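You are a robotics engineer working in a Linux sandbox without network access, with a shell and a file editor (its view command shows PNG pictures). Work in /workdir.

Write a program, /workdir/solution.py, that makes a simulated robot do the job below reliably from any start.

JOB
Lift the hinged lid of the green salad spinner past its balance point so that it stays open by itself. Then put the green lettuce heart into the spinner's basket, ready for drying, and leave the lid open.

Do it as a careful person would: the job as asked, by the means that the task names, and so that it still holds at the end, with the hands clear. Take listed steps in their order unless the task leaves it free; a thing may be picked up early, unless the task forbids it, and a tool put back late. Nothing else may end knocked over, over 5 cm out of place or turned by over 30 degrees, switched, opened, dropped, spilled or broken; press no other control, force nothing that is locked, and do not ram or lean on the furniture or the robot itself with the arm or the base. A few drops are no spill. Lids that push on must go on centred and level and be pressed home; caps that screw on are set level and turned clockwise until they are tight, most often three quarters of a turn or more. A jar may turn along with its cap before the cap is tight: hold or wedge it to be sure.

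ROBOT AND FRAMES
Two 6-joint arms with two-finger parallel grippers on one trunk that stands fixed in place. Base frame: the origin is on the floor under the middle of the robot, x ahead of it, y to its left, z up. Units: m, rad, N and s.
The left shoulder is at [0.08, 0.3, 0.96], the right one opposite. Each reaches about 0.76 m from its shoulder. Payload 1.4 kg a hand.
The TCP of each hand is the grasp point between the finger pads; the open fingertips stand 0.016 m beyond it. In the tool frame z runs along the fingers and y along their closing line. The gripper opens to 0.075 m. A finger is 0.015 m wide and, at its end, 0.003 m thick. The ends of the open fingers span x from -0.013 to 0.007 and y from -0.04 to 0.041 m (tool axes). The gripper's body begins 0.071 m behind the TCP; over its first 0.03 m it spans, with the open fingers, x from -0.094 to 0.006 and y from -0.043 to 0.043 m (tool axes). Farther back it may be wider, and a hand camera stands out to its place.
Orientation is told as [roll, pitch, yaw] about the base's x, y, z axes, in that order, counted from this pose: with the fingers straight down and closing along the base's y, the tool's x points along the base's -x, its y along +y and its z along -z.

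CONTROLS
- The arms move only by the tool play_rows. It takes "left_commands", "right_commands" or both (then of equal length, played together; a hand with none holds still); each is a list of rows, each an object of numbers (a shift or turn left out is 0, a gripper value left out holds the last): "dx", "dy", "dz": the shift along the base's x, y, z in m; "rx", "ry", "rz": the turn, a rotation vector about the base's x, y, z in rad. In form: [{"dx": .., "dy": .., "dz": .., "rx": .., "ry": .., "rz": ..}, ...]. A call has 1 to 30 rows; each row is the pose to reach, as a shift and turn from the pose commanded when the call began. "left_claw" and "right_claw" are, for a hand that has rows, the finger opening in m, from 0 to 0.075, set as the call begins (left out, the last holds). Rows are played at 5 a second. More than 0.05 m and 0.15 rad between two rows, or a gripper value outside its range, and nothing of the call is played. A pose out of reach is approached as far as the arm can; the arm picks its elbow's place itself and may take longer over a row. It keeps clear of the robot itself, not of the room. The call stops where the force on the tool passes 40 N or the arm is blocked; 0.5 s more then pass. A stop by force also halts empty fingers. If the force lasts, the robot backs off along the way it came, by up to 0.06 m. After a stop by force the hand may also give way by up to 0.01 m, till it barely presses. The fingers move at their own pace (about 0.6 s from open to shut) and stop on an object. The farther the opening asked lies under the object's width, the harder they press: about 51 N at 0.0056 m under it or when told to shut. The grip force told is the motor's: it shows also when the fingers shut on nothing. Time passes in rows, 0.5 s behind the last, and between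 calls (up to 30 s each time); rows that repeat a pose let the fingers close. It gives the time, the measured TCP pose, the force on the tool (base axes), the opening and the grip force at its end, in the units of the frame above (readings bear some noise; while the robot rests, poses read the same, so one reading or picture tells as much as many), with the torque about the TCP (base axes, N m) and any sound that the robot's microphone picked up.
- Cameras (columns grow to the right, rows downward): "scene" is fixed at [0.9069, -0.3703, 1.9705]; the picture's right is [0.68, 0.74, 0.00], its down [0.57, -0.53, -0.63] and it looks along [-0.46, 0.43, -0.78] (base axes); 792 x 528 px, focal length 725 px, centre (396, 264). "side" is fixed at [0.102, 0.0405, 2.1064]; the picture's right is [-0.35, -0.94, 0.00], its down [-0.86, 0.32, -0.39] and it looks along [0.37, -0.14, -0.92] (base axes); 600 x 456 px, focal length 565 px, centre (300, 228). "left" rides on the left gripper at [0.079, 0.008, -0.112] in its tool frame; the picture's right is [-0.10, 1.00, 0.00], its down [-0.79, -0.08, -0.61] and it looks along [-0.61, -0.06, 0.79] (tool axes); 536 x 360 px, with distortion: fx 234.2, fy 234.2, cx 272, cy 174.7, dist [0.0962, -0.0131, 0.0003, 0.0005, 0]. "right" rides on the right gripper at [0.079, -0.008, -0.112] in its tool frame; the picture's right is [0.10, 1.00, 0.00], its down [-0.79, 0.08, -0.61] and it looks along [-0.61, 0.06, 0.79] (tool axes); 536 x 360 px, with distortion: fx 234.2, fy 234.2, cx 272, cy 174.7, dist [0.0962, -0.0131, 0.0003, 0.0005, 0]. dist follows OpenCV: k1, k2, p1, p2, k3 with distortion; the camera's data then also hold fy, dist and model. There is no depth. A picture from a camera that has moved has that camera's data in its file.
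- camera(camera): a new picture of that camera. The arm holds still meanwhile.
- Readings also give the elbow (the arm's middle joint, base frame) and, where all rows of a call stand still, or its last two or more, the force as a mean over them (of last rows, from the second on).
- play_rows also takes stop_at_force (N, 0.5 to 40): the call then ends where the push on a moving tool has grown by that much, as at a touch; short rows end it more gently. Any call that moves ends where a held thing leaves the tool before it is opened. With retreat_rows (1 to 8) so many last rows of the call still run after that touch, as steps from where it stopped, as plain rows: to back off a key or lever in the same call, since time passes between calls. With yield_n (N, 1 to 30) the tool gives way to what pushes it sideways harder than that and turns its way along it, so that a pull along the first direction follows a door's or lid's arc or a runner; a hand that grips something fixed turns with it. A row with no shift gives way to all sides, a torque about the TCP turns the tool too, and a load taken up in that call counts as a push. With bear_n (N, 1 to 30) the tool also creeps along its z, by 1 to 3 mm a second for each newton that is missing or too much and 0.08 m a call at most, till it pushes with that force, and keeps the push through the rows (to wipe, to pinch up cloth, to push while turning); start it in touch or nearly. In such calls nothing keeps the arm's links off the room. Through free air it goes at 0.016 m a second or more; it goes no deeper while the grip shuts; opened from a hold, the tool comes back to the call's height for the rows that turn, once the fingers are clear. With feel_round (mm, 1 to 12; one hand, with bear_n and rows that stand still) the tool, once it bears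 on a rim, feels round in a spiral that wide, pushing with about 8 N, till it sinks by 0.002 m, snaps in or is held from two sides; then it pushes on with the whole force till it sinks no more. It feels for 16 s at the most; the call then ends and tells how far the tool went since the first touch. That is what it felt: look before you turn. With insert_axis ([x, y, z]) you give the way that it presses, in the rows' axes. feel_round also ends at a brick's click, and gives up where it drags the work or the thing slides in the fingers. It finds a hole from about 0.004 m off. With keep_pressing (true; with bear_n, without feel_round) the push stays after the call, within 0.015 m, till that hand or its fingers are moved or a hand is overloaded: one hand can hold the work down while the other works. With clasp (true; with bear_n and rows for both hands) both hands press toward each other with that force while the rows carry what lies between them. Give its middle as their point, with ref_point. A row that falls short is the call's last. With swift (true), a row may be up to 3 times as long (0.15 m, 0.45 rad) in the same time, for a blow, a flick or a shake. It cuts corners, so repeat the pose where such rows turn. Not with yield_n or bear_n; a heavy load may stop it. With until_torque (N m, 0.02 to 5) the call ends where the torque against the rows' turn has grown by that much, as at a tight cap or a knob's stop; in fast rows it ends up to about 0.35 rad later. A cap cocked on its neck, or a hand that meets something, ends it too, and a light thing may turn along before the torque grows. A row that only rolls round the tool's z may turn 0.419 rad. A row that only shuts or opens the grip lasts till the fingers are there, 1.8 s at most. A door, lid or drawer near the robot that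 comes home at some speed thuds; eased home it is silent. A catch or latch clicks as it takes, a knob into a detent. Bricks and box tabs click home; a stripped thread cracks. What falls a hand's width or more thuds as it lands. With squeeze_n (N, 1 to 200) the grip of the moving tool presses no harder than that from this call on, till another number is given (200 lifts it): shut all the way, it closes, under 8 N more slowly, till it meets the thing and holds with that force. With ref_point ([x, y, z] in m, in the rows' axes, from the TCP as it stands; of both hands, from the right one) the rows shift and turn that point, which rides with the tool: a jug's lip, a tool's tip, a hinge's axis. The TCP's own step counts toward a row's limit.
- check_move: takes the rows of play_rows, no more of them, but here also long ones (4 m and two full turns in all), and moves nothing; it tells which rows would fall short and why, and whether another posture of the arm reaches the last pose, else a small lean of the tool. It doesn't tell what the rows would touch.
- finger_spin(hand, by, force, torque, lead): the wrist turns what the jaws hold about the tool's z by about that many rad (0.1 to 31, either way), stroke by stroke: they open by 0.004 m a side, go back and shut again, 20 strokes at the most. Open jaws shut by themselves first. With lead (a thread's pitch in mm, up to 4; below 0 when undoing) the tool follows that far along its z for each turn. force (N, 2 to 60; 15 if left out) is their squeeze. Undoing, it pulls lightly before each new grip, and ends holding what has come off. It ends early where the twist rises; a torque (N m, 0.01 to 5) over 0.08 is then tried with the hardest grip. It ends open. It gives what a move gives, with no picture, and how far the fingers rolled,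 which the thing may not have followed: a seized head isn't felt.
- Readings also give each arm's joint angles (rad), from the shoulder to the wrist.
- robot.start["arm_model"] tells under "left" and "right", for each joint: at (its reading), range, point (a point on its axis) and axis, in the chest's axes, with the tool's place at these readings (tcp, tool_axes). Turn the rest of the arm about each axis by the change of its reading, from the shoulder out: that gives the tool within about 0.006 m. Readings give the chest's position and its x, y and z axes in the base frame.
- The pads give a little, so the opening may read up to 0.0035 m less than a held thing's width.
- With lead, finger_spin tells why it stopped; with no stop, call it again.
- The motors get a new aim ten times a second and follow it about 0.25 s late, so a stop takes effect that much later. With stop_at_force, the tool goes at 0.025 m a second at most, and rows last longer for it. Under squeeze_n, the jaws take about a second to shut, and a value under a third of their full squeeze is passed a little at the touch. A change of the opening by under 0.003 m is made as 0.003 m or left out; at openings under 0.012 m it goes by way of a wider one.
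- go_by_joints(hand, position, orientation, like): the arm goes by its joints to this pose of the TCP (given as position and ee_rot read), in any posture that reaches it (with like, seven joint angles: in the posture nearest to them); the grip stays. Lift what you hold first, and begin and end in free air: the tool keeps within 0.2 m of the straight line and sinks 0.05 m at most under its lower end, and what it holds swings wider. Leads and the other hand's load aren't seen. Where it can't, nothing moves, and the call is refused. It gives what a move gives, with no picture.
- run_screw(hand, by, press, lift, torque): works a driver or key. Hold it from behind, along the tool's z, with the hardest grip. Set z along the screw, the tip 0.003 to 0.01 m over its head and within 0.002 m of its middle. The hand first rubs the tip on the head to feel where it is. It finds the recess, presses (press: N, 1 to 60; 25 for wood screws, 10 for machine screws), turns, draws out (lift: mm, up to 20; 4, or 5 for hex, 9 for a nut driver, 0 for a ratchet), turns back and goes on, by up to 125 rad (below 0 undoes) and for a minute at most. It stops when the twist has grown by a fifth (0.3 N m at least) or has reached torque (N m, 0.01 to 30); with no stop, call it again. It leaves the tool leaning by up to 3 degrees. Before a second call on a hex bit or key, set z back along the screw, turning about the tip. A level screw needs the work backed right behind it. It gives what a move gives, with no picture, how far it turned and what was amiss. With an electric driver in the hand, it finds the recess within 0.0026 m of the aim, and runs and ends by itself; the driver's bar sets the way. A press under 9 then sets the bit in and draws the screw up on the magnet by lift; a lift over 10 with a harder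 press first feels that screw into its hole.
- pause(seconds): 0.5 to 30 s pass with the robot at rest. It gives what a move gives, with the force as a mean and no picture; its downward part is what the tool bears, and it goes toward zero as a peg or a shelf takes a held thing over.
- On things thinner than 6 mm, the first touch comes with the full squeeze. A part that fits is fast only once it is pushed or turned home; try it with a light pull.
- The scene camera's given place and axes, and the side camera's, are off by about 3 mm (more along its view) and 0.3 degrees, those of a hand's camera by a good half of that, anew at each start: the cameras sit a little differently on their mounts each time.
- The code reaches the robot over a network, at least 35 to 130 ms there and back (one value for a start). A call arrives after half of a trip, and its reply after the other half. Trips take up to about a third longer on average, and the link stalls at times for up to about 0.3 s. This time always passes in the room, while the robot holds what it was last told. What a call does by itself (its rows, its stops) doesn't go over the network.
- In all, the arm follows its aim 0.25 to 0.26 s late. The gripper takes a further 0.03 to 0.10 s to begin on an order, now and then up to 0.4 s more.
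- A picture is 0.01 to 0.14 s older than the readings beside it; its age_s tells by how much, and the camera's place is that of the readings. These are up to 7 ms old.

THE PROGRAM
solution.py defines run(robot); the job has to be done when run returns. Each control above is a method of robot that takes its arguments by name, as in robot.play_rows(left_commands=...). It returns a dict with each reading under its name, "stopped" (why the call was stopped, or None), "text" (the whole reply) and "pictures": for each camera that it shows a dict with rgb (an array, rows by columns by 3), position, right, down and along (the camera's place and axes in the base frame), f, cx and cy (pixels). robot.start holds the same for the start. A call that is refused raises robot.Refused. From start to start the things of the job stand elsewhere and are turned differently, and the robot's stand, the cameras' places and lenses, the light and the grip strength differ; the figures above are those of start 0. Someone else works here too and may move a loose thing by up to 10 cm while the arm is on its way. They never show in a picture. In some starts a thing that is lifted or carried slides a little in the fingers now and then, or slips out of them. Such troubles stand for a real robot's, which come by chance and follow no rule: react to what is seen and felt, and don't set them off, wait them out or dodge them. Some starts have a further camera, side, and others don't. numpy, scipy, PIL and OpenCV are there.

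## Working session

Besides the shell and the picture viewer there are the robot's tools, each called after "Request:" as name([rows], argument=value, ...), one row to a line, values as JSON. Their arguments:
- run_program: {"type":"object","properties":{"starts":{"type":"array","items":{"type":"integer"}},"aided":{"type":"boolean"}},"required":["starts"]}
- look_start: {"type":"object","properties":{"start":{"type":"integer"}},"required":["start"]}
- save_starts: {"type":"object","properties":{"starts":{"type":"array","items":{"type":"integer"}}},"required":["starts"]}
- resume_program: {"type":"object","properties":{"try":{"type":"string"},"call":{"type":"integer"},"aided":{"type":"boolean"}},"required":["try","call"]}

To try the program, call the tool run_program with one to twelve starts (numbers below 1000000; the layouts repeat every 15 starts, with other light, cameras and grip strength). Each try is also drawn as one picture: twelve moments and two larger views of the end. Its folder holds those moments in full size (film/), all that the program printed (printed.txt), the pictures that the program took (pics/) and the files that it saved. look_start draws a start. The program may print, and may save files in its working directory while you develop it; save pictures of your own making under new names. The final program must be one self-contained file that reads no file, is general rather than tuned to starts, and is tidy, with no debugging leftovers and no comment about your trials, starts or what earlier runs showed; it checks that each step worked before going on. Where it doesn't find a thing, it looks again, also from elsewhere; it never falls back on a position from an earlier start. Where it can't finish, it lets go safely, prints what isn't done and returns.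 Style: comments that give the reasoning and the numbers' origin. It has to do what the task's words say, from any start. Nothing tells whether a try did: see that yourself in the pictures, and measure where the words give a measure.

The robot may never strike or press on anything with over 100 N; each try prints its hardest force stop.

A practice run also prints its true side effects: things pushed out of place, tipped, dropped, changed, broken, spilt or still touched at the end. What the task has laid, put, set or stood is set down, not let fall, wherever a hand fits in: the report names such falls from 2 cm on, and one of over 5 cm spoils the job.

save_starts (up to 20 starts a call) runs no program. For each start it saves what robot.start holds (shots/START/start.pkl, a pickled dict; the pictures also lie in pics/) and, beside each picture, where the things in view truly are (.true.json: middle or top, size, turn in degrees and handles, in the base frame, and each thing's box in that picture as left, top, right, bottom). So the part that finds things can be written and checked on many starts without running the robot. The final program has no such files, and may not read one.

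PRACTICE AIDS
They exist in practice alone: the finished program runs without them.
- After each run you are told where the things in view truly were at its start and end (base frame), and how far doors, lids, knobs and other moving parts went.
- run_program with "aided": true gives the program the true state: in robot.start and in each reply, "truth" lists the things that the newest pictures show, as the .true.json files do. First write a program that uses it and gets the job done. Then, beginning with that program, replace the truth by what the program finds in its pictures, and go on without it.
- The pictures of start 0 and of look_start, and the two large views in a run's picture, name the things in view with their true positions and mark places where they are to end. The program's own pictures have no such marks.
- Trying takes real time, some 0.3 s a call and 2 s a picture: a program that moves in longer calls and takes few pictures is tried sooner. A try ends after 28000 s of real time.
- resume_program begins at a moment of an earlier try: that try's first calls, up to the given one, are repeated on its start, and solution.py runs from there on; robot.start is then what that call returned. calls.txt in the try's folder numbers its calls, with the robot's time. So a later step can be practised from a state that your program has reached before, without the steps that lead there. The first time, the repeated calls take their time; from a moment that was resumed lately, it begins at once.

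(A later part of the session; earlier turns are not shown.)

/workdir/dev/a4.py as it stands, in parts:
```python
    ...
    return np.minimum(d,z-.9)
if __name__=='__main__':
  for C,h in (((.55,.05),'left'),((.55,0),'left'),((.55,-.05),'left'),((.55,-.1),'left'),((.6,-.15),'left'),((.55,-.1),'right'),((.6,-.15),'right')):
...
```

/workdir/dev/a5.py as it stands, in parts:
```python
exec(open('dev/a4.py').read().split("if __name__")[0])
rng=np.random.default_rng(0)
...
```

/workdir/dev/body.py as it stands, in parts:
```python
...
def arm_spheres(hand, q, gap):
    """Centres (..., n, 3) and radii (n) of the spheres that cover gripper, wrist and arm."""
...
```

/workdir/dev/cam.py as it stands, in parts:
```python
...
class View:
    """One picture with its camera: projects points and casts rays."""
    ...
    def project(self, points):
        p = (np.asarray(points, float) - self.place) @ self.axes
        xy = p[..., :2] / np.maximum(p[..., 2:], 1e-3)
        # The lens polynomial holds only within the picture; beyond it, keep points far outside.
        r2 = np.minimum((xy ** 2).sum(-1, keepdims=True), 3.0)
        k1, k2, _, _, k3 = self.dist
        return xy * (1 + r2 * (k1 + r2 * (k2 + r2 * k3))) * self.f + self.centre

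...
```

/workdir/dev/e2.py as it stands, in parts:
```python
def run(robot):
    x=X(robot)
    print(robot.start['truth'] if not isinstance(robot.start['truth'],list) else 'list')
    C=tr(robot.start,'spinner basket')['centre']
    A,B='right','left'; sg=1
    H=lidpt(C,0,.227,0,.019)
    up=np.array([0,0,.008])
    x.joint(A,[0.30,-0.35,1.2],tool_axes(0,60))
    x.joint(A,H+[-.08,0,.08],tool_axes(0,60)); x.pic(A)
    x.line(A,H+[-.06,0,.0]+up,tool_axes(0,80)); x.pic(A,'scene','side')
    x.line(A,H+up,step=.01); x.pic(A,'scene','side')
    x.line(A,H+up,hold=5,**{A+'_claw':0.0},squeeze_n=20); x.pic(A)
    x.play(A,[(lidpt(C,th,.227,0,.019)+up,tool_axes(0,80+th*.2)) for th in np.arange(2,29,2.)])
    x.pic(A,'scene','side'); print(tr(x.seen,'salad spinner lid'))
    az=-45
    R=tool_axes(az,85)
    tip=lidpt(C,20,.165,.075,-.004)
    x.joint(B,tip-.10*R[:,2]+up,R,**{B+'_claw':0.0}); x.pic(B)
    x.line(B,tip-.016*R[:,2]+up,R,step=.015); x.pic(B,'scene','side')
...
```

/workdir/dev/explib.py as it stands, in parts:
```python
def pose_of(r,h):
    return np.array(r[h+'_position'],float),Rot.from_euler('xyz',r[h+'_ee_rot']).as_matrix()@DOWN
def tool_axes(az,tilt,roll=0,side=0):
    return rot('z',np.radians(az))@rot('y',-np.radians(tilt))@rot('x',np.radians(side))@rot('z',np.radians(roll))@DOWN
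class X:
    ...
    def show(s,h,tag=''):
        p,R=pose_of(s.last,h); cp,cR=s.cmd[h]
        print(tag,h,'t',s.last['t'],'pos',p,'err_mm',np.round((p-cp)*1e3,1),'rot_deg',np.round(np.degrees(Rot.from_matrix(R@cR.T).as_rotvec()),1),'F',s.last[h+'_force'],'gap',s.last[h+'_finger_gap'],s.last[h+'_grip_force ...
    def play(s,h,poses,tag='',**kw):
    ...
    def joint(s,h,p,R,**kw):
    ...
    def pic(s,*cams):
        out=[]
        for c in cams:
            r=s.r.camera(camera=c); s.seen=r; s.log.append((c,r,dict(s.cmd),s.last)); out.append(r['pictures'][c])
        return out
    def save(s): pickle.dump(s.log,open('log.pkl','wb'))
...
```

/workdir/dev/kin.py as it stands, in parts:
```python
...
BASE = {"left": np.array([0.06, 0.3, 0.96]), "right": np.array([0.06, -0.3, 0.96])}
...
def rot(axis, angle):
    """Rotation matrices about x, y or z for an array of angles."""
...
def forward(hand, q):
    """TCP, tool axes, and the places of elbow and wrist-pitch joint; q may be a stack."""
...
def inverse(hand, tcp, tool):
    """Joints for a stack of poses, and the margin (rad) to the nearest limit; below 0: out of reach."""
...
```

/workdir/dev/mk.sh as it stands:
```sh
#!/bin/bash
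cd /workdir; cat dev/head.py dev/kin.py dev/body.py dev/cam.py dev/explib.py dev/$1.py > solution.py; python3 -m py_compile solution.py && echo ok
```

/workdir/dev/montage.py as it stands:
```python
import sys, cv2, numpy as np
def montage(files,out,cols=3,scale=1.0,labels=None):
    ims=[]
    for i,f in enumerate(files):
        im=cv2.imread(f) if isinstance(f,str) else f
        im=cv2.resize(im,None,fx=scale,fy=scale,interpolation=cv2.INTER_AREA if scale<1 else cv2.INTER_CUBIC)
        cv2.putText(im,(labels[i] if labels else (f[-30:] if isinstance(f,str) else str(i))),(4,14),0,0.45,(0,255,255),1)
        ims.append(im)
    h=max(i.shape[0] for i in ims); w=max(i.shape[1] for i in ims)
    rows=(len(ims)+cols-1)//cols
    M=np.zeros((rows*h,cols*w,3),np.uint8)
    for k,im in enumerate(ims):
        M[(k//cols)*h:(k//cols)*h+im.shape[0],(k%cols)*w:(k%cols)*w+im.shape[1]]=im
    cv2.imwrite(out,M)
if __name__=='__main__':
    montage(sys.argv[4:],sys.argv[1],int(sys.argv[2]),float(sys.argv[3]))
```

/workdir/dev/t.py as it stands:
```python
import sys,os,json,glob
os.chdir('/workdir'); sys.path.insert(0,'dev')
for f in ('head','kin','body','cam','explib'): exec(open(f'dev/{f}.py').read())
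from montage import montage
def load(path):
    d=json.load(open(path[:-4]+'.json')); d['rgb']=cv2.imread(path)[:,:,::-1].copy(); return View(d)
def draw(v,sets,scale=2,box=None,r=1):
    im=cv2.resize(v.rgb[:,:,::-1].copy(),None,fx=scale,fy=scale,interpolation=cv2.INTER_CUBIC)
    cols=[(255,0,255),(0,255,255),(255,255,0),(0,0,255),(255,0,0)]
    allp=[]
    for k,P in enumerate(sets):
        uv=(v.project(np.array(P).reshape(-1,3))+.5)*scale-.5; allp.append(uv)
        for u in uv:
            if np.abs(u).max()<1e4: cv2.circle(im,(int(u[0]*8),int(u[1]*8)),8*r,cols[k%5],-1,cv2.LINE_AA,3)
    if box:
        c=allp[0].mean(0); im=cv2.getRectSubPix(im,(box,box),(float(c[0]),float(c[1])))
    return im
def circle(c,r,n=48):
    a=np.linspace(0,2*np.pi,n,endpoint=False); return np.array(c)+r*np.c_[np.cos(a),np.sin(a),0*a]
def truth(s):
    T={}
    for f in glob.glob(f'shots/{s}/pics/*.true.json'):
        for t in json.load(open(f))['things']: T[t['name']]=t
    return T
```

```bash
cd /workdir; cat > dev/a6.py <<'E'
exec(open('dev/t.py').read())
def green(rgb):
    f=cv2.GaussianBlur(rgb.astype(np.float32),(0,0),.8); r,g,b=f[...,0],f[...,1],f[...,2]
    return (g-np.maximum(r,b))/(g+20)
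fs=[f'shots/{s}/pics/000_{c}.png' for s,c in ((2,'side'),(1,'side'),(16,'scene'),(6,'scene'),(18,'side'),(5,'scene'),(0,'left'))]+['runs/004_start5/pics/%s.png'%n for n in('004_right','010_right','021_left','052_left','054_scene')]
ims=[]
for f in fs:
    v=load(f); g=green(v.rgb)
    im=np.full(v.rgb.shape,0,np.uint8); im[:]=(v.rgb.mean(-1,keepdims=True)*.4)
    for t,c in ((0,(255,0,0)),(.04,(0,0,255)),(.08,(0,255,255)),(.15,(0,255,0)),(.25,(0,150,0))): im[g>t]=c
    ims.append(cv2.resize(im,(480,int(480*im.shape[0]/im.shape[1])),interpolation=cv2.INTER_AREA))
montage(ims,'view/a.png',4)
E
python3 dev/a6.py
```

```text
(no output)
```

View /workdir/view/a.png

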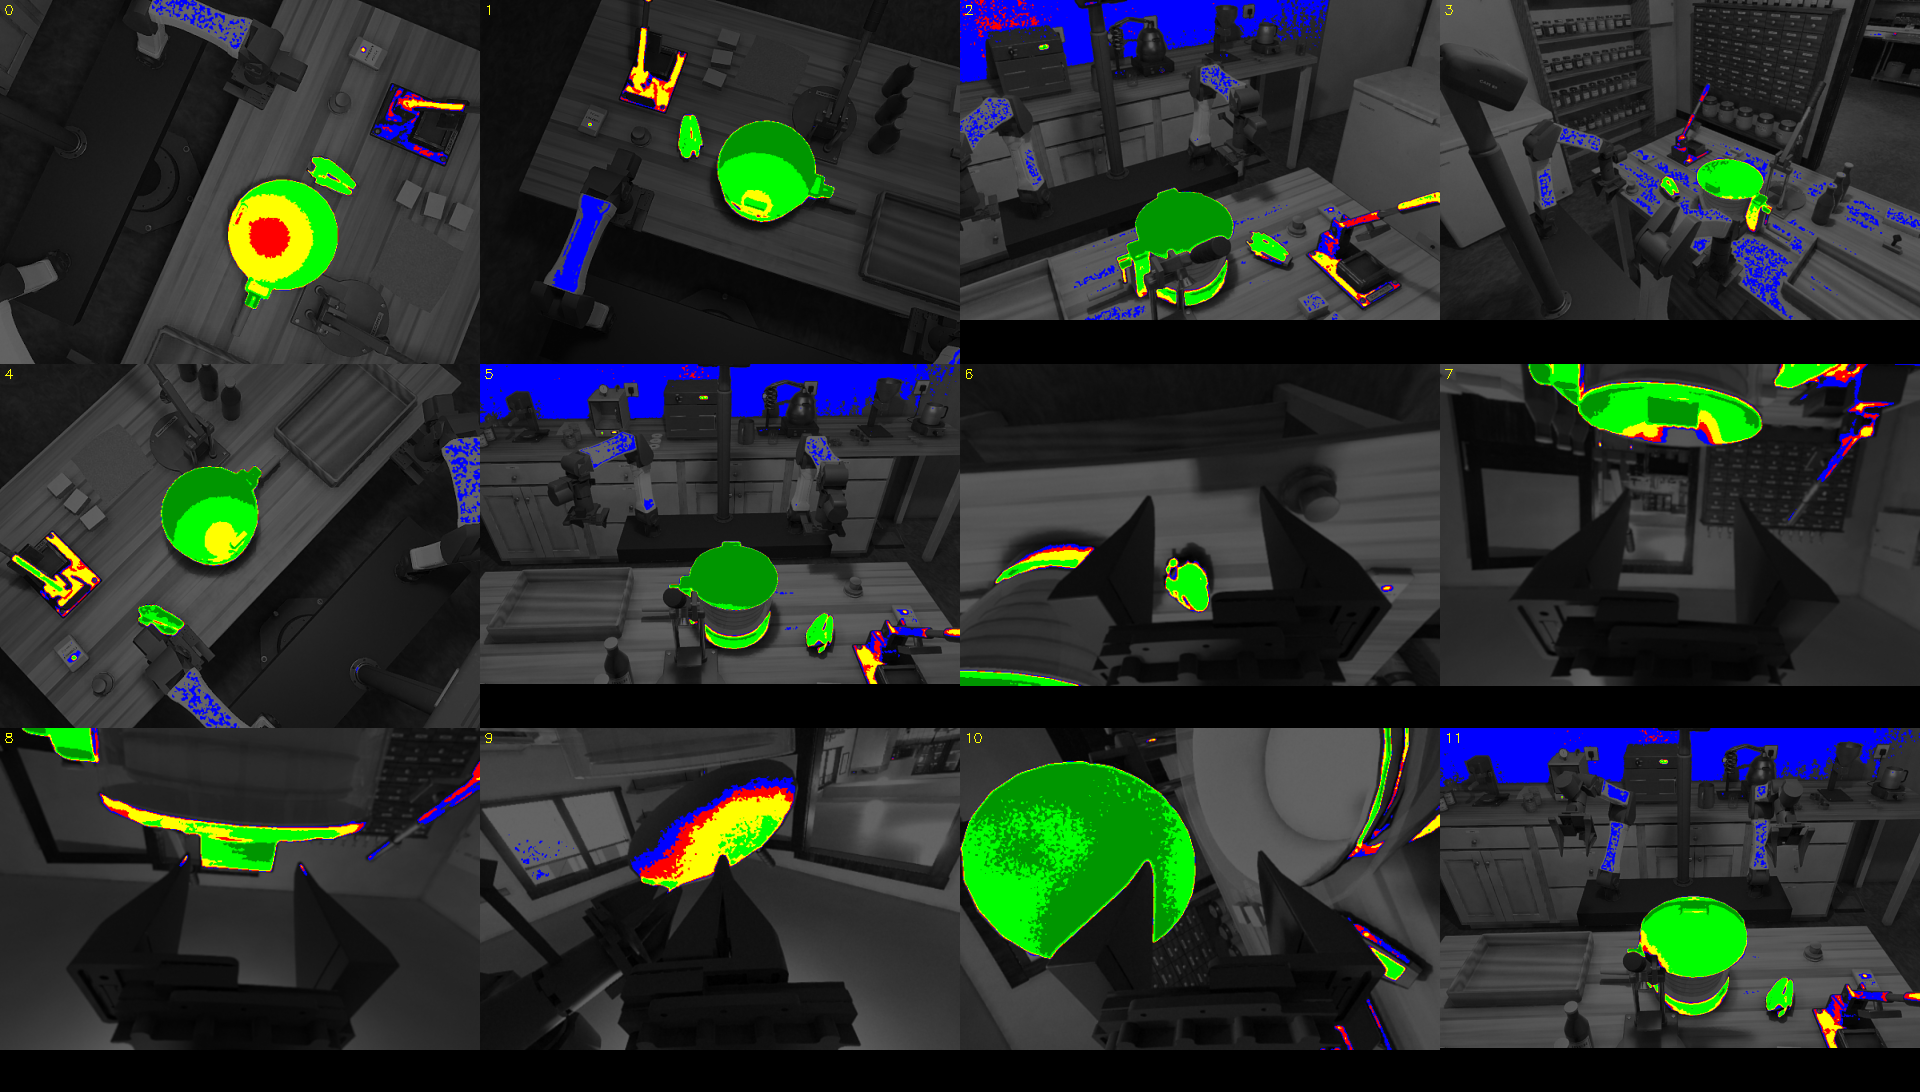

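```bash
cd /workdir; cat > dev/vis0.py <<'E'
def box_corners(xs, ys, zs):
    return np.array([[x, y, z] for x in xs for y in ys for z in zs], float)


def own_hand_mask(view, tcp, tool, gap):
    """The pixels of a hand camera that its own gripper covers, with a few to spare."""
    mask = np.zeros(view.rgb.shape[:2], np.uint8)
    parts = [box_corners((-0.094, 0.006), (-gap / 2 - 0.024, gap / 2 + 0.024), (-0.075, -0.056)),
             box_corners((-0.094, 0.006), (-0.048, 0.048), (-0.12, -0.07))]
    for side in (-1, 1):
        parts.append(np.r_[box_corners((-0.013, 0.007), side * (gap / 2 + np.array([0, 0.003])), (0.016,)),
                           box_corners((-0.06, 0.006), side * (gap / 2 + np.array([0, 0.024])), (-0.06,))])
    for part in parts:
        cv2.fillConvexPoly(mask, cv2.convexHull(view.project(tcp + part @ tool.T).round().astype(np.int32)), 1)
    return cv2.dilate(mask, np.ones((7, 7), np.uint8)) > 0
E
sed -i "s/'cam','explib')/'cam','vis0','explib')/" dev/t.py; sed -i "s#dev/cam.py dev/explib.py#dev/cam.py dev/vis0.py dev/explib.py#" dev/mk.sh
cat > dev/a7.py <<'E'
exec(open('dev/a4.py').read().split("if __name__")[0])
log=pickle.load(open('runs/004_start5/log.pkl','rb'))
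ims=[];CAM={}
for c,r,cmd,last in log:
    if c in BASE:
        v=View(r['pictures'][c]); p,R=pose_of(last,c); m=own_hand_mask(v,p,R,last[c+'_finger_gap'])
        CAM[c]=(R.T@(v.place-p),R.T@v.axes,m if last[c+'_finger_gap']>.07 else CAM.get(c,[0,0,m])[2],r['pictures'][c])
        im=v.rgb[:,:,::-1].copy(); cs,_=cv2.findContours(m.astype(np.uint8),0,1); cv2.drawContours(im,cs,-1,(255,0,255),1); ims.append(im)
montage([ims[i] for i in (1,3,5,9)],'view/a.png',4,.9)
rng=np.random.default_rng(1); C=np.array([.55,0,0]); out={}
for h in BASE:
    print(CAM[h][0],CAM[h][1].T.ravel())
    Q=rng.uniform([-1,-.6,.5,-.2,-1,-2],[1,1.2,2.2,1.45,1,2],(200000,6)); p,R,_,_=forward(h,Q)
    k=(p[:,2]>1.12)&(p[:,0]>.3)&(p[:,0]<.66)&(np.abs(p[:,1])<.28); Q,p,R=Q[k],p[k],R[k]
    good=[]
    v=View(CAM[h][3]); rim=circle(C+[0,0,1.073],.12,24)
    for q,pp,RR in zip(Q,p,R):
        v.place=pp+RR@CAM[h][0]; v.axes=RR@CAM[h][1]
        if v.place[2]<1.2 or np.linalg.norm(v.place-[.55,0,1.07])>.36: continue
        u=v.project(rim).astype(int); ok=(u[:,0]>3)&(u[:,0]<532)&(u[:,1]>3)&(u[:,1]<356)
        ok[ok]=~CAM[h][2][u[ok,1],u[ok,0]]
        if ok.mean()>.72 and ok[11:14].all():
            P,rad=arm_spheres(h,q,.075)
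            if (P[:-4,2]-rad[:-4]).min()>1.125: good.append(q)
    good=np.array(good); print(h,len(good),good.min(0),good.max(0))
    sel=[0]
    for i in range(13): sel.append(np.linalg.norm((good[:,None]-good[sel])*[2,2,1,1,1,.5],axis=2).min(1).argmax())
    G=good[sel]; out[h]=np.round(G[np.argsort(G[:,5])],3).tolist()
open('dev/e3.py','w').write('QS='+repr(out)+'''
def run(robot):
    x=X(robot)
    for h in BASE:
        home=np.array([.3,.33 if h=='left' else -.33,1.25]),tool_axes(0,70)
        x.joint(h,*home)
        for q in QS[h]:
            x.joint(h,*forward(h,np.array(q))[:2]); x.pic(h)
        x.joint(h,*home)
    x.save()
''')
for h in BASE:
    Q=np.array(out[h]); q=np.linspace(Q[:-1],Q[1:],12).reshape(-1,6); P,rad=arm_spheres(h,q,.075); print((P[:,:-4,2]-rad[:-4]).min())
E
python3 dev/a7.py; dev/mk.sh e3
```

```text
[ 0.0794  0.0084 -0.1118] [-0.0934  0.9956 -0.0032 -0.7879 -0.0759 -0.6111 -0.6087 -0.0546  0.7915]
left 113 [-0.9883 -0.4156  0.51   -0.1005 -0.9914 -1.9938] [-0.0313  0.59    2.1166  1.4366  0.9639  1.9968]
[ 0.0787 -0.0077 -0.1122] [ 0.0984  0.9952 -0.001  -0.7875  0.0772 -0.6114 -0.6084  0.0609  0.7913]
right 107 [ 0.0637 -0.3043  0.5011  0.0895 -0.9908 -1.9623] [0.9728 0.62   1.9136 1.4485 0.9818 1.9857]
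1.1272890929295256
1.128326347271643
ok
```

View /workdir/view/a.png

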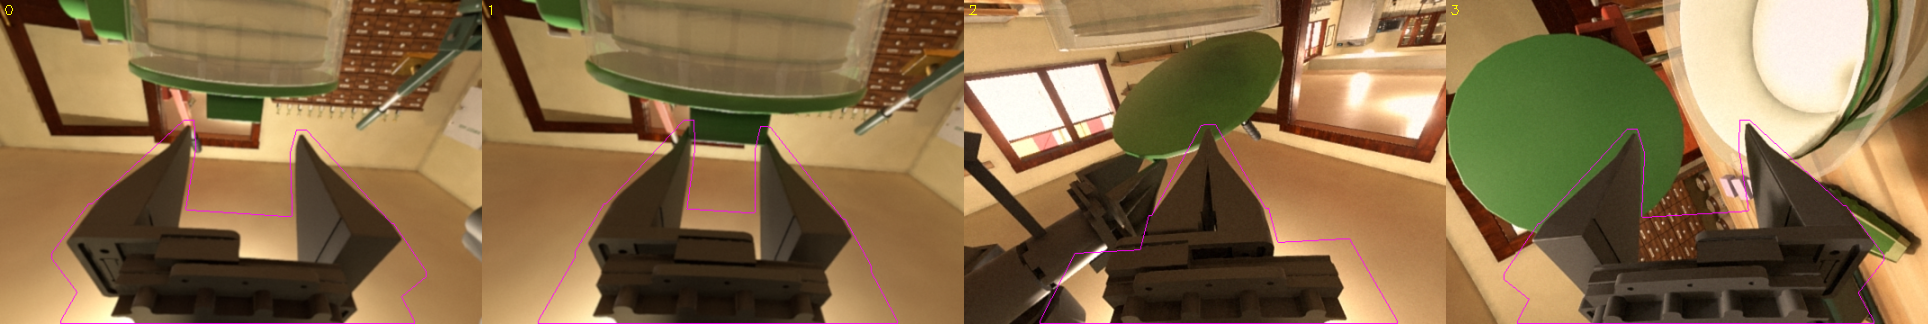

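Request:
run_program(starts=[1,3,5], aided=true)

```text
start 1: the program ran to its end; ended at 73 s after 60 calls; force stops 0; side effects: none; picture: runs/005_start1/film.png
truly, at the start (base frame, m): salad spinner lid middle [0.545, 0.0, 1.072], turned to -0.0 degrees (shut 0.0, open 100.0); lettuce heart middle [0.614, 0.231, 0.931], turned -159.0 degrees; market tray middle [0.5, -0.5, 0.93], turned 90.0 degrees; felt waxing pad middle [0.576, 0.37, 0.925], turned 97.0 degrees; comfrey packet middle [0.58, 0.52, 0.909], turned 86.0 degrees; spinner basket middle [0.55, 0.0, 0.986], turned to 0.0 degrees (shut 0.0, open 360.0); salad spinner middle [0.55, -0.015, 0.983], turned -90.0 degrees; salad spinner crank middle [0.55, -0.195, 0.977], turned to 0.0 degrees (shut 0.0, open 360.0)
truly, at the end (base frame, m): salad spinner lid middle [0.545, 0.0, 1.072], turned to -0.0 degrees (shut 0.0, open 100.0); lettuce heart middle [0.614, 0.231, 0.931], turned -159.0 degrees; salad spinner crank middle [0.55, -0.195, 0.977], turned to 0.0 degrees (shut 0.0, open 360.0); felt waxing pad middle [0.576, 0.37, 0.925], turned 97.0 degrees; market tray middle [0.5, -0.5, 0.93], turned 90.0 degrees
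truly, parts that move: salad spinner lid turns from 0 (shut) to 100 (open) degrees: -0 at the start, -0 to -0 on the way, -0 at the end; spinner basket turns from 0 (shut) to 360 (open) degrees: 0 at the start, 0 to 0 on the way, 0 at the end; salad spinner crank turns from 0 (shut) to 360 (open) degrees: 0 at the start, 0 to 0 on the way, 0 at the end; bottle capper lever turns from 0 (shut) to 53 (open) degrees: -0 at the start, -0 to -0 on the way, -0 at the end; soap press lever turns from 0 (shut) to 53 (open) degrees: -0 at the start, -0 to -0 on the way, -0 at the end
9  3.2] rot_deg [-0.5 -0.4 -0.1] F [-4.7, 3.1, -5.6] gap 0.075 0.0 stop None
 left t 33.2 pos [0.3789 0.1117 1.1725] err_mm [ 0.2 -0.8 -4.1] rot_deg [0.6 0.1 0. ] F [3.9, 0.2, 3.5] gap 0.075 0.0 stop None
 left t 37.8 pos [0.3001 0.328  1.25  ] err_mm [ 0.1 -2.   0. ] rot_deg [-0.6  0.3 -0.2] F [0.6, 2.1, 5.3] gap 0.075 0.1 stop None
 right t 40.4 pos [ 0.2989 -0.3314  1.2487] err_mm [-1.1 -1.4 -1.3] rot_deg [ 0.   0.8 -0.5] F [-0.4, -1.7, -3.0] gap 0.075 0.1 stop None
 right t 44.9 pos [ 0.5281 -0.122   1.2348] err_mm [-1.7 -2.8  0.9] rot_deg [-0.4 -0.4 -0.5] F [-10.2, 0.6, -7.9] gap 0.075 0.0 stop None
 right t 46.6 pos [0.4689 0.011  1.1991] err_mm [ 1.2  0.4 -2.6] rot_deg [0.  0.6 0.3] F [0.9, -0.1, 1.5] gap 0.075 0.0 stop None
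 right t 47.9 pos [ 0.4314 -0.0827  1.2555] err_mm [2.8 1.1 1.4] rot_deg [-0.1  0.6 -0.3] F [3.7, 1.7, 4.2] gap 0.075 0.0 stop None
 right t 50.4 pos [0.4033 0.0117 1.1794] err_mm [ 0.  -2.1  2.2] rot_deg [ 0.6 -0.1  0.3] F [-3.0, -6.5, -8.1] gap 0.075 0.1 stop None
 right t 52.2 pos [0.415  0.0352 1.215 ] err_mm [ 2.   1.2 -1.5] rot_deg [-0.2  0.5  0.2] F [3.7, 3.2, 4.0] gap 0.075 0.0 stop None
 right t 54.0 pos [ 0.3731 -0.0023  1.2106] err_mm [ 1.5  1.4 -5. ] rot_deg [-0.   0.5 -0.1] F [-5.1, -1.3, -5.6] gap 0.075 0.2 stop None
 right t 55.5 pos [ 0.4117 -0.1313  1.1692] err_mm [-0.2  0.2 -0.2] rot_deg [-0.1 -0.1 -0.4] F [-5.6, 0.8, -4.9] gap 0.075 0.0 stop None
 right t 57.3 pos [ 0.3898 -0.0161  1.189 ] err_mm [-0.4 -0.5  1.6] rot_deg [ 0.6  0.2 -0.1] F [-4.8, -4.6, -7.8] gap 0.075 0.2 stop None
 right t 60.3 pos [ 0.446  -0.0738  1.2159] err_mm [-0.4 -1.4  1. ] rot_deg [0.7 0.3 0.1] F [-3.3, -6.5, -7.2] gap 0.075 0.1 stop None
 right t 62.0 pos [ 0.5141 -0.1733  1.1976] err_mm [ 0.1  0.8 -2.1] rot_deg [-0.2  0.2 -0.3] F [-2.3, -0.5, -3.0] gap 0.075 0.0 stop None
 right t 63.9 pos [ 0.4728 -0.1651  1.21  ] err_mm [ 1.4  2.2 -0.2] rot_deg [0.2 0.6 0. ] F [4.5, 2.7, 4.0] gap 0.075 0.1 stop None
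 right t 65.6 pos [ 0.5609 -0.1284  1.2882] err_mm [-1.9 -0.   0.6] rot_deg [-0.1 -0.3 -0.2] F [-7.6, -0.1, -7.7] gap 0.075 0.0 stop None
 right t 67.2 pos [ 0.48   -0.1403  1.1785] err_mm [ 4.2  0.9 -0.5] rot_deg [ 0.4  0.  -0.3] F [6.2, 2.0, 5.9] gap 0.075 0.1 stop None
 right t 68.7 pos [ 0.4227 -0.0759  1.191 ] err_mm [ 0.8  1.2 -2.7] rot_deg [0.  0.6 0.1] F [4.2, 4.1, 4.0] gap 0.075 0.1 stop None
 right t 73.1 pos [ 0.3011 -0.3302  1.2529] err_mm [ 1.1 -0.2  2.9] rot_deg [-0.6 -0.5 -0.1] F [0.3, -1.0, 4.0] gap 0.075 0.1 stop None

start 3: the program ran to its end; ended at 72 s after 60 calls; force stops 0; side effects: none; picture: runs/005_start3/film.png
truly, at the start (base frame, m): salad spinner lid middle [0.545, 0.0, 1.072], turned to -0.0 degrees (shut 0.0, open 100.0); lettuce heart middle [0.463, 0.287, 0.931], turned 23.0 degrees; felt waxing pad middle [0.46, 0.515, 0.925], turned 97.0 degrees; market tray middle [0.5, -0.5, 0.93], turned 90.0 degrees; comfrey packet middle [0.58, 0.52, 0.909], turned 86.0 degrees; spinner basket middle [0.55, 0.0, 0.986], turned to 0.0 degrees (shut 0.0, open 360.0); salad spinner middle [0.55, -0.015, 0.983], turned -90.0 degrees; salad spinner crank middle [0.55, -0.195, 0.977], turned to 0.0 degrees (shut 0.0, open 360.0)
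truly, at the end (base frame, m): salad spinner lid middle [0.545, 0.0, 1.072], turned to -0.0 degrees (shut 0.0, open 100.0); lettuce heart middle [0.463, 0.287, 0.931], turned 23.0 degrees; felt waxing pad middle [0.46, 0.515, 0.925], turned 97.0 degrees; salad spinner crank middle [0.55, -0.195, 0.977], turned to 0.0 degrees (shut 0.0, open 360.0); market tray middle [0.5, -0.5, 0.93], turned 90.0 degrees
truly, parts that move: salad spinner lid turns from 0 (shut) to 100 (open) degrees: -0 at the start, -0 to -0 on the way, -0 at the end; spinner basket turns from 0 (shut) to 360 (open) degrees: 0 at the start, 0 to 0 on the way, 0 at the end; salad spinner crank turns from 0 (shut) to 360 (open) degrees: 0 at the start, 0 to 0 on the way, 0 at the end; bottle capper lever turns from 0 (shut) to 53 (open) degrees: -0 at the start, -0 to -0 on the way, -0 at the end; soap press lever turns from 0 (shut) to 53 (open) degrees: -0 at the start, -0 to -0 on the way, -0 at the end
  1.8] rot_deg [-0.4 -0.7 -0.3] F [-3.0, 2.3, -5.6] gap 0.075 0.1 stop None
 left t 32.8 pos [0.381 0.113 1.174] err_mm [ 2.3  0.5 -2.6] rot_deg [0.5 0.2 0.1] F [4.0, 1.2, 4.3] gap 0.075 0.1 stop None
 left t 37.4 pos [0.2988 0.3284 1.2492] err_mm [-1.2 -1.6 -0.8] rot_deg [-0.5  0.4 -0.5] F [-0.5, -2.7, -0.9] gap 0.075 0.0 stop None
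 right t 40.0 pos [ 0.3    -0.3326  1.2453] err_mm [-0.  -2.6 -4.7] rot_deg [-0.4  1.  -0.4] F [0.8, 1.6, 1.6] gap 0.075 0.1 stop None
 right t 44.3 pos [ 0.5265 -0.1218  1.2358] err_mm [-3.3 -2.6  1.9] rot_deg [-0.6 -0.4 -0.3] F [-5.6, -0.5, -3.0] gap 0.075 0.0 stop None
 right t 46.0 pos [0.4698 0.011  1.196 ] err_mm [ 2.1  0.4 -5.7] rot_deg [-0.3  0.8  0.3] F [3.1, 0.6, 1.5] gap 0.075 0.0 stop None
 right t 47.3 pos [ 0.4309 -0.0826  1.2528] err_mm [ 2.3  1.2 -1.3] rot_deg [-0.1  0.6 -0.1] F [3.7, 2.4, 3.9] gap 0.075 0.1 stop None
 right t 49.7 pos [0.4042 0.0123 1.1795] err_mm [ 0.9 -1.5  2.3] rot_deg [ 0.8 -0.   0.2] F [-3.3, -3.9, -4.1] gap 0.075 0.0 stop None
 right t 51.5 pos [0.415  0.0349 1.2143] err_mm [ 2.   0.9 -2.2] rot_deg [-0.   0.5  0.2] F [4.0, 3.7, 4.6] gap 0.075 0.1 stop None
 right t 53.3 pos [ 0.3739 -0.0015  1.21  ] err_mm [ 2.3  2.2 -5.6] rot_deg [-0.4  0.6 -0.6] F [2.0, 2.3, 1.6] gap 0.075 0.0 stop None
 right t 54.7 pos [ 0.4116 -0.1312  1.1686] err_mm [-0.3  0.3 -0.8] rot_deg [-0.6 -0.3 -0.4] F [-4.1, 2.0, -5.3] gap 0.075 0.1 stop None
 right t 56.5 pos [ 0.3894 -0.0164  1.189 ] err_mm [-0.8 -0.8  1.6] rot_deg [ 0.5 -0.1 -0.3] F [0.2, -0.4, 0.6] gap 0.075 0.1 stop None
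 right t 59.6 pos [ 0.4468 -0.0734  1.2164] err_mm [ 0.4 -1.   1.5] rot_deg [ 0.7 -0.2  0. ] F [-0.6, -2.1, -2.6] gap 0.075 0.0 stop None
 right t 61.2 pos [ 0.5126 -0.1758  1.2017] err_mm [-1.4 -1.7  2. ] rot_deg [ 0.2 -0.1 -0.4] F [5.0, 1.7, 6.1] gap 0.075 0.2 stop None
 right t 63.0 pos [ 0.4722 -0.1664  1.205 ] err_mm [ 0.8  0.9 -5.2] rot_deg [-0.1  1.  -0.3] F [2.5, 2.5, 1.1] gap 0.075 0.1 stop None
 right t 64.6 pos [ 0.5605 -0.1273  1.2871] err_mm [-2.3  1.1 -0.5] rot_deg [-0.1  0.4 -0.2] F [-1.5, 0.6, -1.3] gap 0.075 0.0 stop None
 right t 66.2 pos [ 0.4803 -0.1402  1.1802] err_mm [4.5 1.  1.2] rot_deg [ 0.4 -0.5 -0.2] F [5.4, 0.7, 6.1] gap 0.075 0.0 stop None
 right t 67.6 pos [ 0.4236 -0.0762  1.1916] err_mm [ 1.7  0.9 -2.1] rot_deg [-0.3  0.4  0.1] F [2.1, 2.9, 3.9] gap 0.075 0.0 stop None
 right t 72.2 pos [ 0.3026 -0.3302  1.251 ] err_mm [ 2.6 -0.2  1. ] rot_deg [-0.4 -0.3 -0.1] F [-0.1, -1.1, -2.8] gap 0.075 0.1 stop None

start 5: the program ran to its end; ended at 78 s after 60 calls; force stops 0; side effects: none; picture: runs/005_start5/film.png
truly, at the start (base frame, m): salad spinner lid middle [0.545, 0.0, 1.072], turned to -0.0 degrees (shut 0.0, open 100.0); lettuce heart middle [0.636, 0.244, 0.931], turned -32.0 degrees; felt waxing pad middle [0.46, 0.401, 0.925], turned 97.0 degrees; market tray middle [0.5, -0.5, 0.93], turned 90.0 degrees; comfrey packet middle [0.58, 0.52, 0.909], turned 86.0 degrees; spinner basket middle [0.55, 0.0, 0.986], turned to 0.0 degrees (shut 0.0, open 360.0); salad spinner middle [0.55, -0.015, 0.983], turned -90.0 degrees; salad spinner crank middle [0.55, -0.195, 0.977], turned to 0.0 degrees (shut 0.0, open 360.0)
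truly, at the end (base frame, m): salad spinner lid middle [0.545, 0.0, 1.072], turned to -0.0 degrees (shut 0.0, open 100.0); lettuce heart middle [0.636, 0.244, 0.931], turned -32.0 degrees; felt waxing pad middle [0.46, 0.401, 0.925], turned 97.0 degrees; salad spinner crank middle [0.55, -0.195, 0.977], turned to 0.0 degrees (shut 0.0, open 360.0); market tray middle [0.5, -0.5, 0.93], turned 90.0 degrees
truly, parts that move: salad spinner lid turns from 0 (shut) to 100 (open) degrees: -0 at the start, -0 to -0 on the way, -0 at the end; spinner basket turns from 0 (shut) to 360 (open) degrees: 0 at the start, 0 to 0 on the way, 0 at the end; salad spinner crank turns from 0 (shut) to 360 (open) degrees: 0 at the start, 0 to 0 on the way, 0 at the end; bottle capper lever turns from 0 (shut) to 53 (open) degrees: -0 at the start, -0 to -0 on the way, -0 at the end; soap press lever turns from 0 (shut) to 53 (open) degrees: -0 at the start, -0 to -0 on the way, -0 at the end
] rot_deg [-0.3 -0.5 -0.1] F [-5.4, 3.9, -7.4] gap 0.075 0.0 stop None
 left t 35.3 pos [0.3787 0.1129 1.1734] err_mm [ 0.   0.4 -3.2] rot_deg [ 0.5  0.3 -0.2] F [-0.5, -1.0, 1.1] gap 0.075 0.0 stop None
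 left t 40.0 pos [0.2983 0.3275 1.2499] err_mm [-1.7 -2.5 -0.1] rot_deg [-0.4  0.2 -0.4] F [-0.8, 2.8, 1.0] gap 0.075 0.0 stop None
 right t 42.7 pos [ 0.3007 -0.3297  1.2444] err_mm [ 0.7  0.3 -5.6] rot_deg [-0.2  0.9 -0.3] F [-0.1, -1.9, -4.5] gap 0.075 0.1 stop None
 right t 47.3 pos [ 0.5292 -0.1214  1.2342] err_mm [-0.6 -2.2  0.3] rot_deg [-0.7 -0.3 -0.5] F [-9.0, -0.6, -6.9] gap 0.075 0.0 stop None
 right t 49.1 pos [0.4702 0.0127 1.1957] err_mm [ 2.5  2.1 -6. ] rot_deg [-0.3  0.5  0.1] F [6.6, 3.8, 4.8] gap 0.075 0.1 stop None
 right t 50.5 pos [ 0.4297 -0.082   1.2521] err_mm [ 1.1  1.8 -2. ] rot_deg [-0.1  0.8 -0.3] F [3.1, 0.8, 4.1] gap 0.075 0.0 stop None
 right t 53.0 pos [0.4029 0.0146 1.1799] err_mm [-0.4  0.8  2.7] rot_deg [ 0.9 -0.2 -0.1] F [1.1, 0.5, 2.2] gap 0.075 0.0 stop None
 right t 55.0 pos [0.4147 0.0358 1.2133] err_mm [ 1.7  1.8 -3.2] rot_deg [-0.2  0.6  0. ] F [2.6, 3.0, 3.3] gap 0.075 0.1 stop None
 right t 57.0 pos [ 0.3741 -0.002   1.2107] err_mm [ 2.5  1.7 -4.9] rot_deg [-0.2  0.6 -0.5] F [1.9, 1.8, -0.5] gap 0.075 0.1 stop None
 right t 58.5 pos [ 0.4105 -0.1299  1.1699] err_mm [-1.4  1.6  0.5] rot_deg [-0.1 -0.4 -0.6] F [-1.2, 0.7, -0.4] gap 0.075 0.0 stop None
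 right t 60.5 pos [ 0.3879 -0.0141  1.1906] err_mm [-2.3  1.5  3.2] rot_deg [ 0.8 -0.2 -0.2] F [1.4, 0.6, 1.0] gap 0.075 0.1 stop None
 right t 63.6 pos [ 0.4447 -0.0767  1.2175] err_mm [-1.7 -4.3  2.6] rot_deg [ 0.9 -0.2  0.1] F [2.1, 1.9, 3.9] gap 0.075 0.1 stop None
 right t 65.4 pos [ 0.5146 -0.1731  1.1978] err_mm [ 0.6  1.  -1.9] rot_deg [-0.3  0.3 -0.6] F [5.3, 2.1, 6.2] gap 0.075 0.1 stop None
 right t 67.5 pos [ 0.4693 -0.1646  1.2068] err_mm [-2.1  2.7 -3.4] rot_deg [0.2 0.7 0.1] F [4.2, 1.7, 5.2] gap 0.075 0.1 stop None
 right t 69.4 pos [ 0.5604 -0.129   1.2927] err_mm [-2.4 -0.6  5.1] rot_deg [ 0.4 -0.5 -0.3] F [-4.2, -0.3, -2.4] gap 0.075 0.0 stop None
 right t 71.2 pos [ 0.4821 -0.1402  1.1778] err_mm [ 6.3  1.  -1.2] rot_deg [ 0.4 -0.1  0.1] F [6.1, 2.6, 5.5] gap 0.075 0.1 stop None
 right t 73.0 pos [ 0.4253 -0.0753  1.1911] err_mm [ 3.4  1.8 -2.6] rot_deg [-0.1  0.6  0.4] F [-1.0, -3.9, -5.0] gap 0.075 0.0 stop None
 right t 77.6 pos [ 0.3028 -0.3304  1.2521] err_mm [ 2.8 -0.4  2.1] rot_deg [-0.6 -0.3 -0.1] F [1.2, -0.3, 0.3] gap 0.075 0.1 stop None
```

```bash
cd /workdir; cat >> dev/vis0.py <<'E'


def sample(image, pixels):
    """The image between its pixels; NaN outside of it."""
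    flat = np.asarray(pixels, np.float32).reshape(-1, pixels.shape[-2], 2)
    out = cv2.remap(image, flat[..., 0], flat[..., 1], cv2.INTER_LINEAR, borderValue=(np.nan,) * 4)
    return out.reshape(pixels.shape[:-1] + image.shape[2:])


def colour_maps(view):
    rgb = cv2.GaussianBlur(view.rgb.astype(np.float32), (0, 0), 0.8)
    r, g, b = rgb[..., 0], rgb[..., 1], rgb[..., 2]
    view.green = (g - np.maximum(r, b)) / (g + 20)
    view.green_step = g - r
    view.smooth = rgb


def outline(view, parts, spacing=4.0):
    """Samples on the outline of a union of convex parts.

    Gives the weights that mix the parts' stacked corners into each sample, and the outward normals."""
    pixels = [view.project(p).astype(np.float32) for p in parts]
    hulls = [cv2.convexHull(np.clip(p, -3e3, 3e3), returnPoints=False)[:, 0] for p in pixels]
    first = np.cumsum([0] + [len(p) for p in parts])
    mixes, normals = [], []
    for k, (uv, hull) in enumerate(zip(pixels, hulls)):
        a, b = hull, np.roll(hull, -1)
        length = np.minimum(np.linalg.norm(uv[b] - uv[a], axis=1), 300) + 1e-6
        ends = np.cumsum(length)
        along = np.arange(spacing / 2, ends[-1], spacing)
        edge = np.searchsorted(ends, along)
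        t = 1 - (ends[edge] - along) / length[edge]
        d = (uv[b] - uv[a])[edge]
        normal = np.c_[d[:, 1], -d[:, 0]] / (np.linalg.norm(d, axis=1, keepdims=True) + 1e-9)
        at = uv[a[edge]] + d * t[:, None]
        keep = np.ones(len(at), bool)
        for j, (other, other_hull) in enumerate(zip(pixels, hulls)):
            if j != k:
                keep &= np.array([cv2.pointPolygonTest(other[other_hull], (float(u), float(v)), True) < -1.5
                                  for u, v in at], bool)
        mix = np.zeros((len(at), first[-1]))
        mix[np.arange(len(at)), first[k] + a[edge]] = 1 - t
        mix[np.arange(len(at)), first[k] + b[edge]] += t
        mixes.append(mix[keep])
        normals.append(normal[keep])
    return np.concatenate(mixes), np.concatenate(normals)


def green_edges(view, pixels, normals, reach):
    """How far along each normal green gives way to something else (NaN where it doesn't)."""
    steps = np.arange(-reach - 2.5, reach + 2.6, 0.5)
    line = pixels[:, None] + normals[:, None] * steps[:, None]
    green, level = sample(view.green, line), sample(view.green_step, line)
    strength = level[:, 3:-7] - level[:, 7:-3]
    good = (green[:, :-10] > 0.03) & (green[:, 10:] < 0.03) & (strength > 4)
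    offsets = steps[5:-5]
    peak = good & (strength >= np.roll(strength, 1, 1)) & (strength >= np.roll(strength, -1, 1))
    best = np.where(peak, np.abs(offsets), np.inf).argmin(1)
    return np.where(peak.any(1), offsets[best], np.nan)


def fit_outline(view, model, sigma, reaches, edges=green_edges, start=None):
    """Bends model(p), a list of convex parts, onto the picture's edges; p has the prior 0 +- sigma."""
    sigma = np.asarray(sigma, float)
    p = np.zeros(len(sigma)) if start is None else np.array(start, float)
    for reach in reaches:
        parts = model(p)
        mix, normals = outline(view, parts)
        pixels = view.project(mix @ np.concatenate(parts))
        seen = ~np.isnan(sample(view.green, pixels[None])[0])
        if seen.sum() < 8:
            return p, 0.0, 0
        mix, normals, pixels = mix[seen], normals[seen], pixels[seen]
        off = edges(view, pixels, normals, reach)
        found = ~np.isnan(off)
        slope = np.stack([((view.project(mix @ np.concatenate(model(p + 0.01 * d))) - pixels) * normals).sum(1) * 100
                          for d in np.diag(sigma)], 1)[found]
        off, step = off[found], np.zeros(len(p))
        for _ in range(5):
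            weight = 1 / (1 + ((off - slope @ step) / (0.3 * reach)) ** 2) ** 2 / (0.5 + 0.3 * reach) ** 2
            step = np.linalg.solve(slope.T * weight @ slope + np.eye(len(p)), slope.T @ (weight * off) - p / sigma)
        p = p + step * sigma
    hits = int((np.abs(off - slope @ step) < 1.5).sum())
    return p, hits / len(pixels), hits
E
cat > dev/a8.py <<'E'
exec(open('dev/t.py').read())
def spin_parts(C,yaw=0,ang=0,R=.1205,z0=-.004,z1=.004,hz=.031,hs=.227,hw=.025):
    ring=circle([-.125,0,0],R,32)
    lid=np.r_[ring+[0,0,z0],ring+[0,0,z1]]; h=box_corners((-hs-.006,-hs+.006),(-hw,hw),(z1,hz))
    return [(p@rot('y',ang).T+[.125,0,1.071])@rot('z',yaw).T+[C[0],C[1],0] for p in (lid,h)]
def moved(parts,p,about):
    # true hand = read hand turned by p[3:6] about 'about' and shifted by p[:3]; things as the read camera sees them
    R=Rot.from_rotvec(p[3:6]).as_matrix()
    return [(x-about-p[:3])@R+about for x in parts]
if __name__=='__main__':
  res=[];ims=[]
  for s in (1,3,5):
    for c,r,cmd,last in pickle.load(open(f'runs/005_start{s}/log.pkl','rb')):
        v=View(r['pictures'][c]); tcp,R=pose_of(last,c); colour_maps(v); v.green[own_hand_mask(v,tcp,R,.075)]=np.nan
        P=spin_parts((.55,0))
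        model=lambda p:moved(P,p,tcp)
        p,fr,n=fit_outline(v,model,[.01]*3+[.06]*3,(40,30,20,12,8,5,3,3))
        # handle by brightness edges
        def bright(view,px,nr,reach):
            st=np.arange(-reach-1,reach+1.1,.5); L=sample(view.smooth,px[:,None]+nr[:,None]*st[:,None]); d=np.nan_to_num(np.linalg.norm(L[:,4:]-L[:,:-4],axis=-1))
            k=(d*np.exp(-.5*(st[2:-2]/reach)**2)).argmax(1); return np.where(d.max(1)>12,st[2:-2][k],np.nan)
        m2=lambda y:moved(spin_parts((.55,0),y[0])[1:],p,tcp)
        y,f2,n2=fit_outline(v,m2,[.1],(12,8,5,3,3),bright)
        # fold yaw into the hand error
        Rz=rot('z',-y[0]); Re=Rz@Rot.from_rotvec(p[3:6]).as_matrix(); te=Rz@(tcp+p[:3]-[.55,0,0])+[.55,0,0]
        q0=inverse(c,tcp,R)[0]; q1=inverse(c,te,Re@R)[0]
        res.append((s,c,q0,q1-q0,te-tcp,Rot.from_matrix(Re).as_rotvec(),fr,f2))
        if s==1:
            mix,_=outline(v,model(p)); mix2,_=outline(v,m2(y)); ims.append(draw(v,[mix@np.concatenate(model(p)),mix2@m2(y)[0]],1))
  montage(ims[::3][:8],'view/a.png',4,.9)
  pickle.dump(res,open('dev/cal.pkl','wb'))
  np.set_printoptions(precision=1)
  for s,c,q,dq,dt,dr,fr,f2 in res[:14]+res[42:56]: print(s,c[0],np.degrees(q).round(0),'dq',np.degrees(dq),'dt',dt*1e3,'%.2f %.2f'%(fr,f2))
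  for s in (1,3,5):
    for c in BASE:
        k=[r for r in res if r[0]==s and r[1]==c and r[6]>.6 and r[7]>.5]
        print(s,c,len(k),'dq med',np.degrees(np.median([r[3] for r in k],0)),'sd',np.degrees(np.std([r[3] for r in k],0)),'dt',np.median([r[4] for r in k],0)*1e3,np.std([r[4] for r in k],0)*1e3,'dr',np.degrees(np.median([r[5] for r in k],0)))
E
python3 dev/a8.py
```

```text
1 l [-57.  11.  66.  66.  55. -98.] dq [ 0.7 -0.   2.2 -1.4  1.1 -1.5] dt [ 4.7  3.5 -6.6] 0.95 0.34
1 l [ -4.  27.  36.  60. -52. -91.] dq [-1.3  3.1 -3.9  3.7  2.2  1.6] dt [  3.9  -6.4 -15.9] 0.95 0.93
1 l [-15.  -8.  89.  25. -31. -87.] dq [-1.2  1.9 -1.4  2.2  2.5  1.3] dt [  6.   -3.4 -13.3] 0.97 0.76
1 l [-39. -12.  93.  20.  17. -71.] dq [ 0.1  2.3 -1.2  1.9  1.2  0.7] dt [  7.4  -1.6 -13.5] 0.89 0.53
1 l [-41.  24.  37.  80.  36. -25.] dq [ 0.6  2.6 -2.9  2.1  1.  -0.4] dt [ 5.5  3.8 -4.9] 0.87 0.55
1 l [-22.   7.  60.  66.  -2. -19.] dq [-0.4  2.8 -2.6  2.7  1.8  0.9] dt [ 3.2  0.2 -9.2] 0.91 0.59
1 l [-30. -10.  89.  42.  -5.  64.] dq [ 0.5  2.2 -1.2  2.   2.   0.6] dt [ 10.1   4.6 -12.7] 0.89 0.39
1 l [-56.   3.  83.  22.  28.  74.] dq [ 1.1  1.6 -0.6  1.7  0.9 -0.2] dt [ 11.8   4.6 -14.2] 0.83 0.41
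1 l [-55.  18.  43.  63.  38.  83.] dq [ 0.7  1.9 -2.1  2.4  1.2 -0.6] dt [ 7.3  5.3 -9. ] 0.79 0.54
1 l [ -7.  31.  31.  64. -51.  86.] dq [-0.4  1.1  0.4  0.7  2.4  1.8] dt [ 10.3  -1.7 -15.3] 0.84 0.37
1 l [-49. -23. 121.   3.  28. 104.] dq [ 1.6  1.7 -0.9  2.1  0.2  0.5] dt [ 12.2   5.1 -13. ] 0.98 0.41
1 l [ -6.  -3. 107.  -5. -54. 107.] dq [-0.7  3.2 -2.5  2.4  2.3  0.9] dt [ 18.5  -4.  -10.9] 0.91 0.43
1 l [-33.   8.  61.  73. -13. 111.] dq [0.4 0.4 1.4 0.9 2.4 0.1] dt [  5.2   7.5 -16.7] 0.82 0.33
1 l [ -7.  -1.  85.  70. -46. 112.] dq [-0.8  0.8  1.7 -0.4  2.7  1.1] dt [  3.7  -0.5 -19.6] 0.97 0.33
3 r [   4.   28.   41.   65.   46. -110.] dq [-1.  -8.1 12.3 -9.3  2.  -0.9] dt [-16.4  -5.9  14.3] 0.97 0.82
3 r [  32.   10.   73.   39.    3. -110.] dq [ 2.1 -4.4  5.1 -5.4 -1.2 -0.8] dt [-17.6   6.8  17.5] 0.91 0.50
3 r [  14.   -9.   95.   20.   31. -110.] dq [ 0.7 -4.9  3.8 -4.   0.7 -0.6] dt [-24.   -0.1  17.9] 0.89 0.57
3 r [  46.   20.   46.   77.  -25. -104.] dq [ 2.8 -3.9  5.4 -5.1 -1.2 -2.8] dt [-13.4  13.6  12.4] 0.90 0.47
3 r [ 48.  -3.  94.  11. -28. -74.] dq [ 3.2 -2.9  3.1 -4.5 -2.6 -0.6] dt [-20.3   5.7  16.6] 0.78 0.56
3 r [ 31.  -5.  87.  30.  22. -50.] dq [ 2.1 -4.5  3.8 -3.9 -1.3 -1.1] dt [-19.4   2.6  15.9] 0.96 0.44
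3 r [  7.   9.  67.  66.  41. -28.] dq [-0.4 -5.2  6.1 -5.7  1.4 -0.4] dt [-9.7 -0.5  9.5] 0.92 0.43
3 r [ 35.  17.  45.  70.  12. -15.] dq [ 1.4 -5.5  7.1 -6.1 -0.3 -1.5] dt [-11.4   4.6  13.2] 0.91 0.37
3 r [ 48.  23.  42.  68. -41.  47.] dq [ 2.2 -4.5  6.  -4.8 -1.1 -2.3] dt [-14.2   6.5   8.6] 0.81 0.54
3 r [17. 27. 29. 77.  8. 57.] dq [-0.4 -7.6 10.5 -8.1  1.4 -0.8] dt [-7.6 -1.1 20.4] 0.87 0.86
3 r [ 16. -16. 110.   6.  19.  69.] dq [ 2.1 -5.3  4.1 -3.  -3.  -1.1] dt [-21.9   0.4  14.4] 0.88 0.82
3 r [11. 25. 35. 53. 42. 92.] dq [-1.  -5.6  6.4 -7.2  2.5 -0.7] dt [-14.8  -5.1  31.5] 0.76 0.92
3 r [25.  6. 69. 58.  5. 94.] dq [ 1.8 -4.7  4.5 -5.  -1.9 -3.3] dt [-12.    3.2  17.5] 0.72 0.95
3 r [ 49.   2.  80.  51. -33.  98.] dq [ 2.7 -3.4  3.1 -3.8 -1.6 -2.4] dt [-15.5   5.4  12.5] 0.87 0.47
1 left 6 dq med [-0.2  2.4 -2.3  2.3  1.5  0.8] sd [0.8 0.4 0.9 0.6 0.6 0.8] dt [  5.8  -0.7 -11.3] [1.6 4.  3.7] dr [1.5 2.4 1.4]
1 right 8 dq med [ 0.3 -2.5  4.1 -2.7  0.1  0.5] sd [0.7 1.7 3.  2.1 1.3 1.1] dt [-4.6  1.7  1.5] [2.6 1.9 1.7] dr [ 0.2 -1.   0.9]
3 left 5 dq med [-0.2  0.4 -0.7  0.9 -0.4 -3.2] sd [0.4 0.3 0.7 0.6 0.2 0.2] dt [-1.6 -0.4 -0.6] [1.8 2.3 2.8] dr [ 2.2 -0.3 -2.2]
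3 right 8 dq med [ 1.2 -5.1  5.3 -4.9 -0.2 -0.8] sd [1.5 1.6 3.1 2.1 2.  0.9] dt [-15.6   0.1  17. ] [5.1 4.3 6.2] dr [ 2.6 -4.1  0.2]
5 left 8 dq med [-0.1  1.7 -1.2  2.2 -0.  -3.2] sd [0.4 0.9 1.8 1.4 0.7 0.8] dt [ 4.  -0.4 -8.9] [2.7 2.  1.9] dr [ 2.9  0.6 -1.6]
5 right 5 dq med [ 0.3 -2.8  3.1 -3.3 -0.8 -0.4] sd [0.5 2.1 4.1 2.6 0.7 0.8] dt [-8.1  1.3  6.9] [3.3 2.  1.9] dr [ 0.9 -2.2 -0.2]
```

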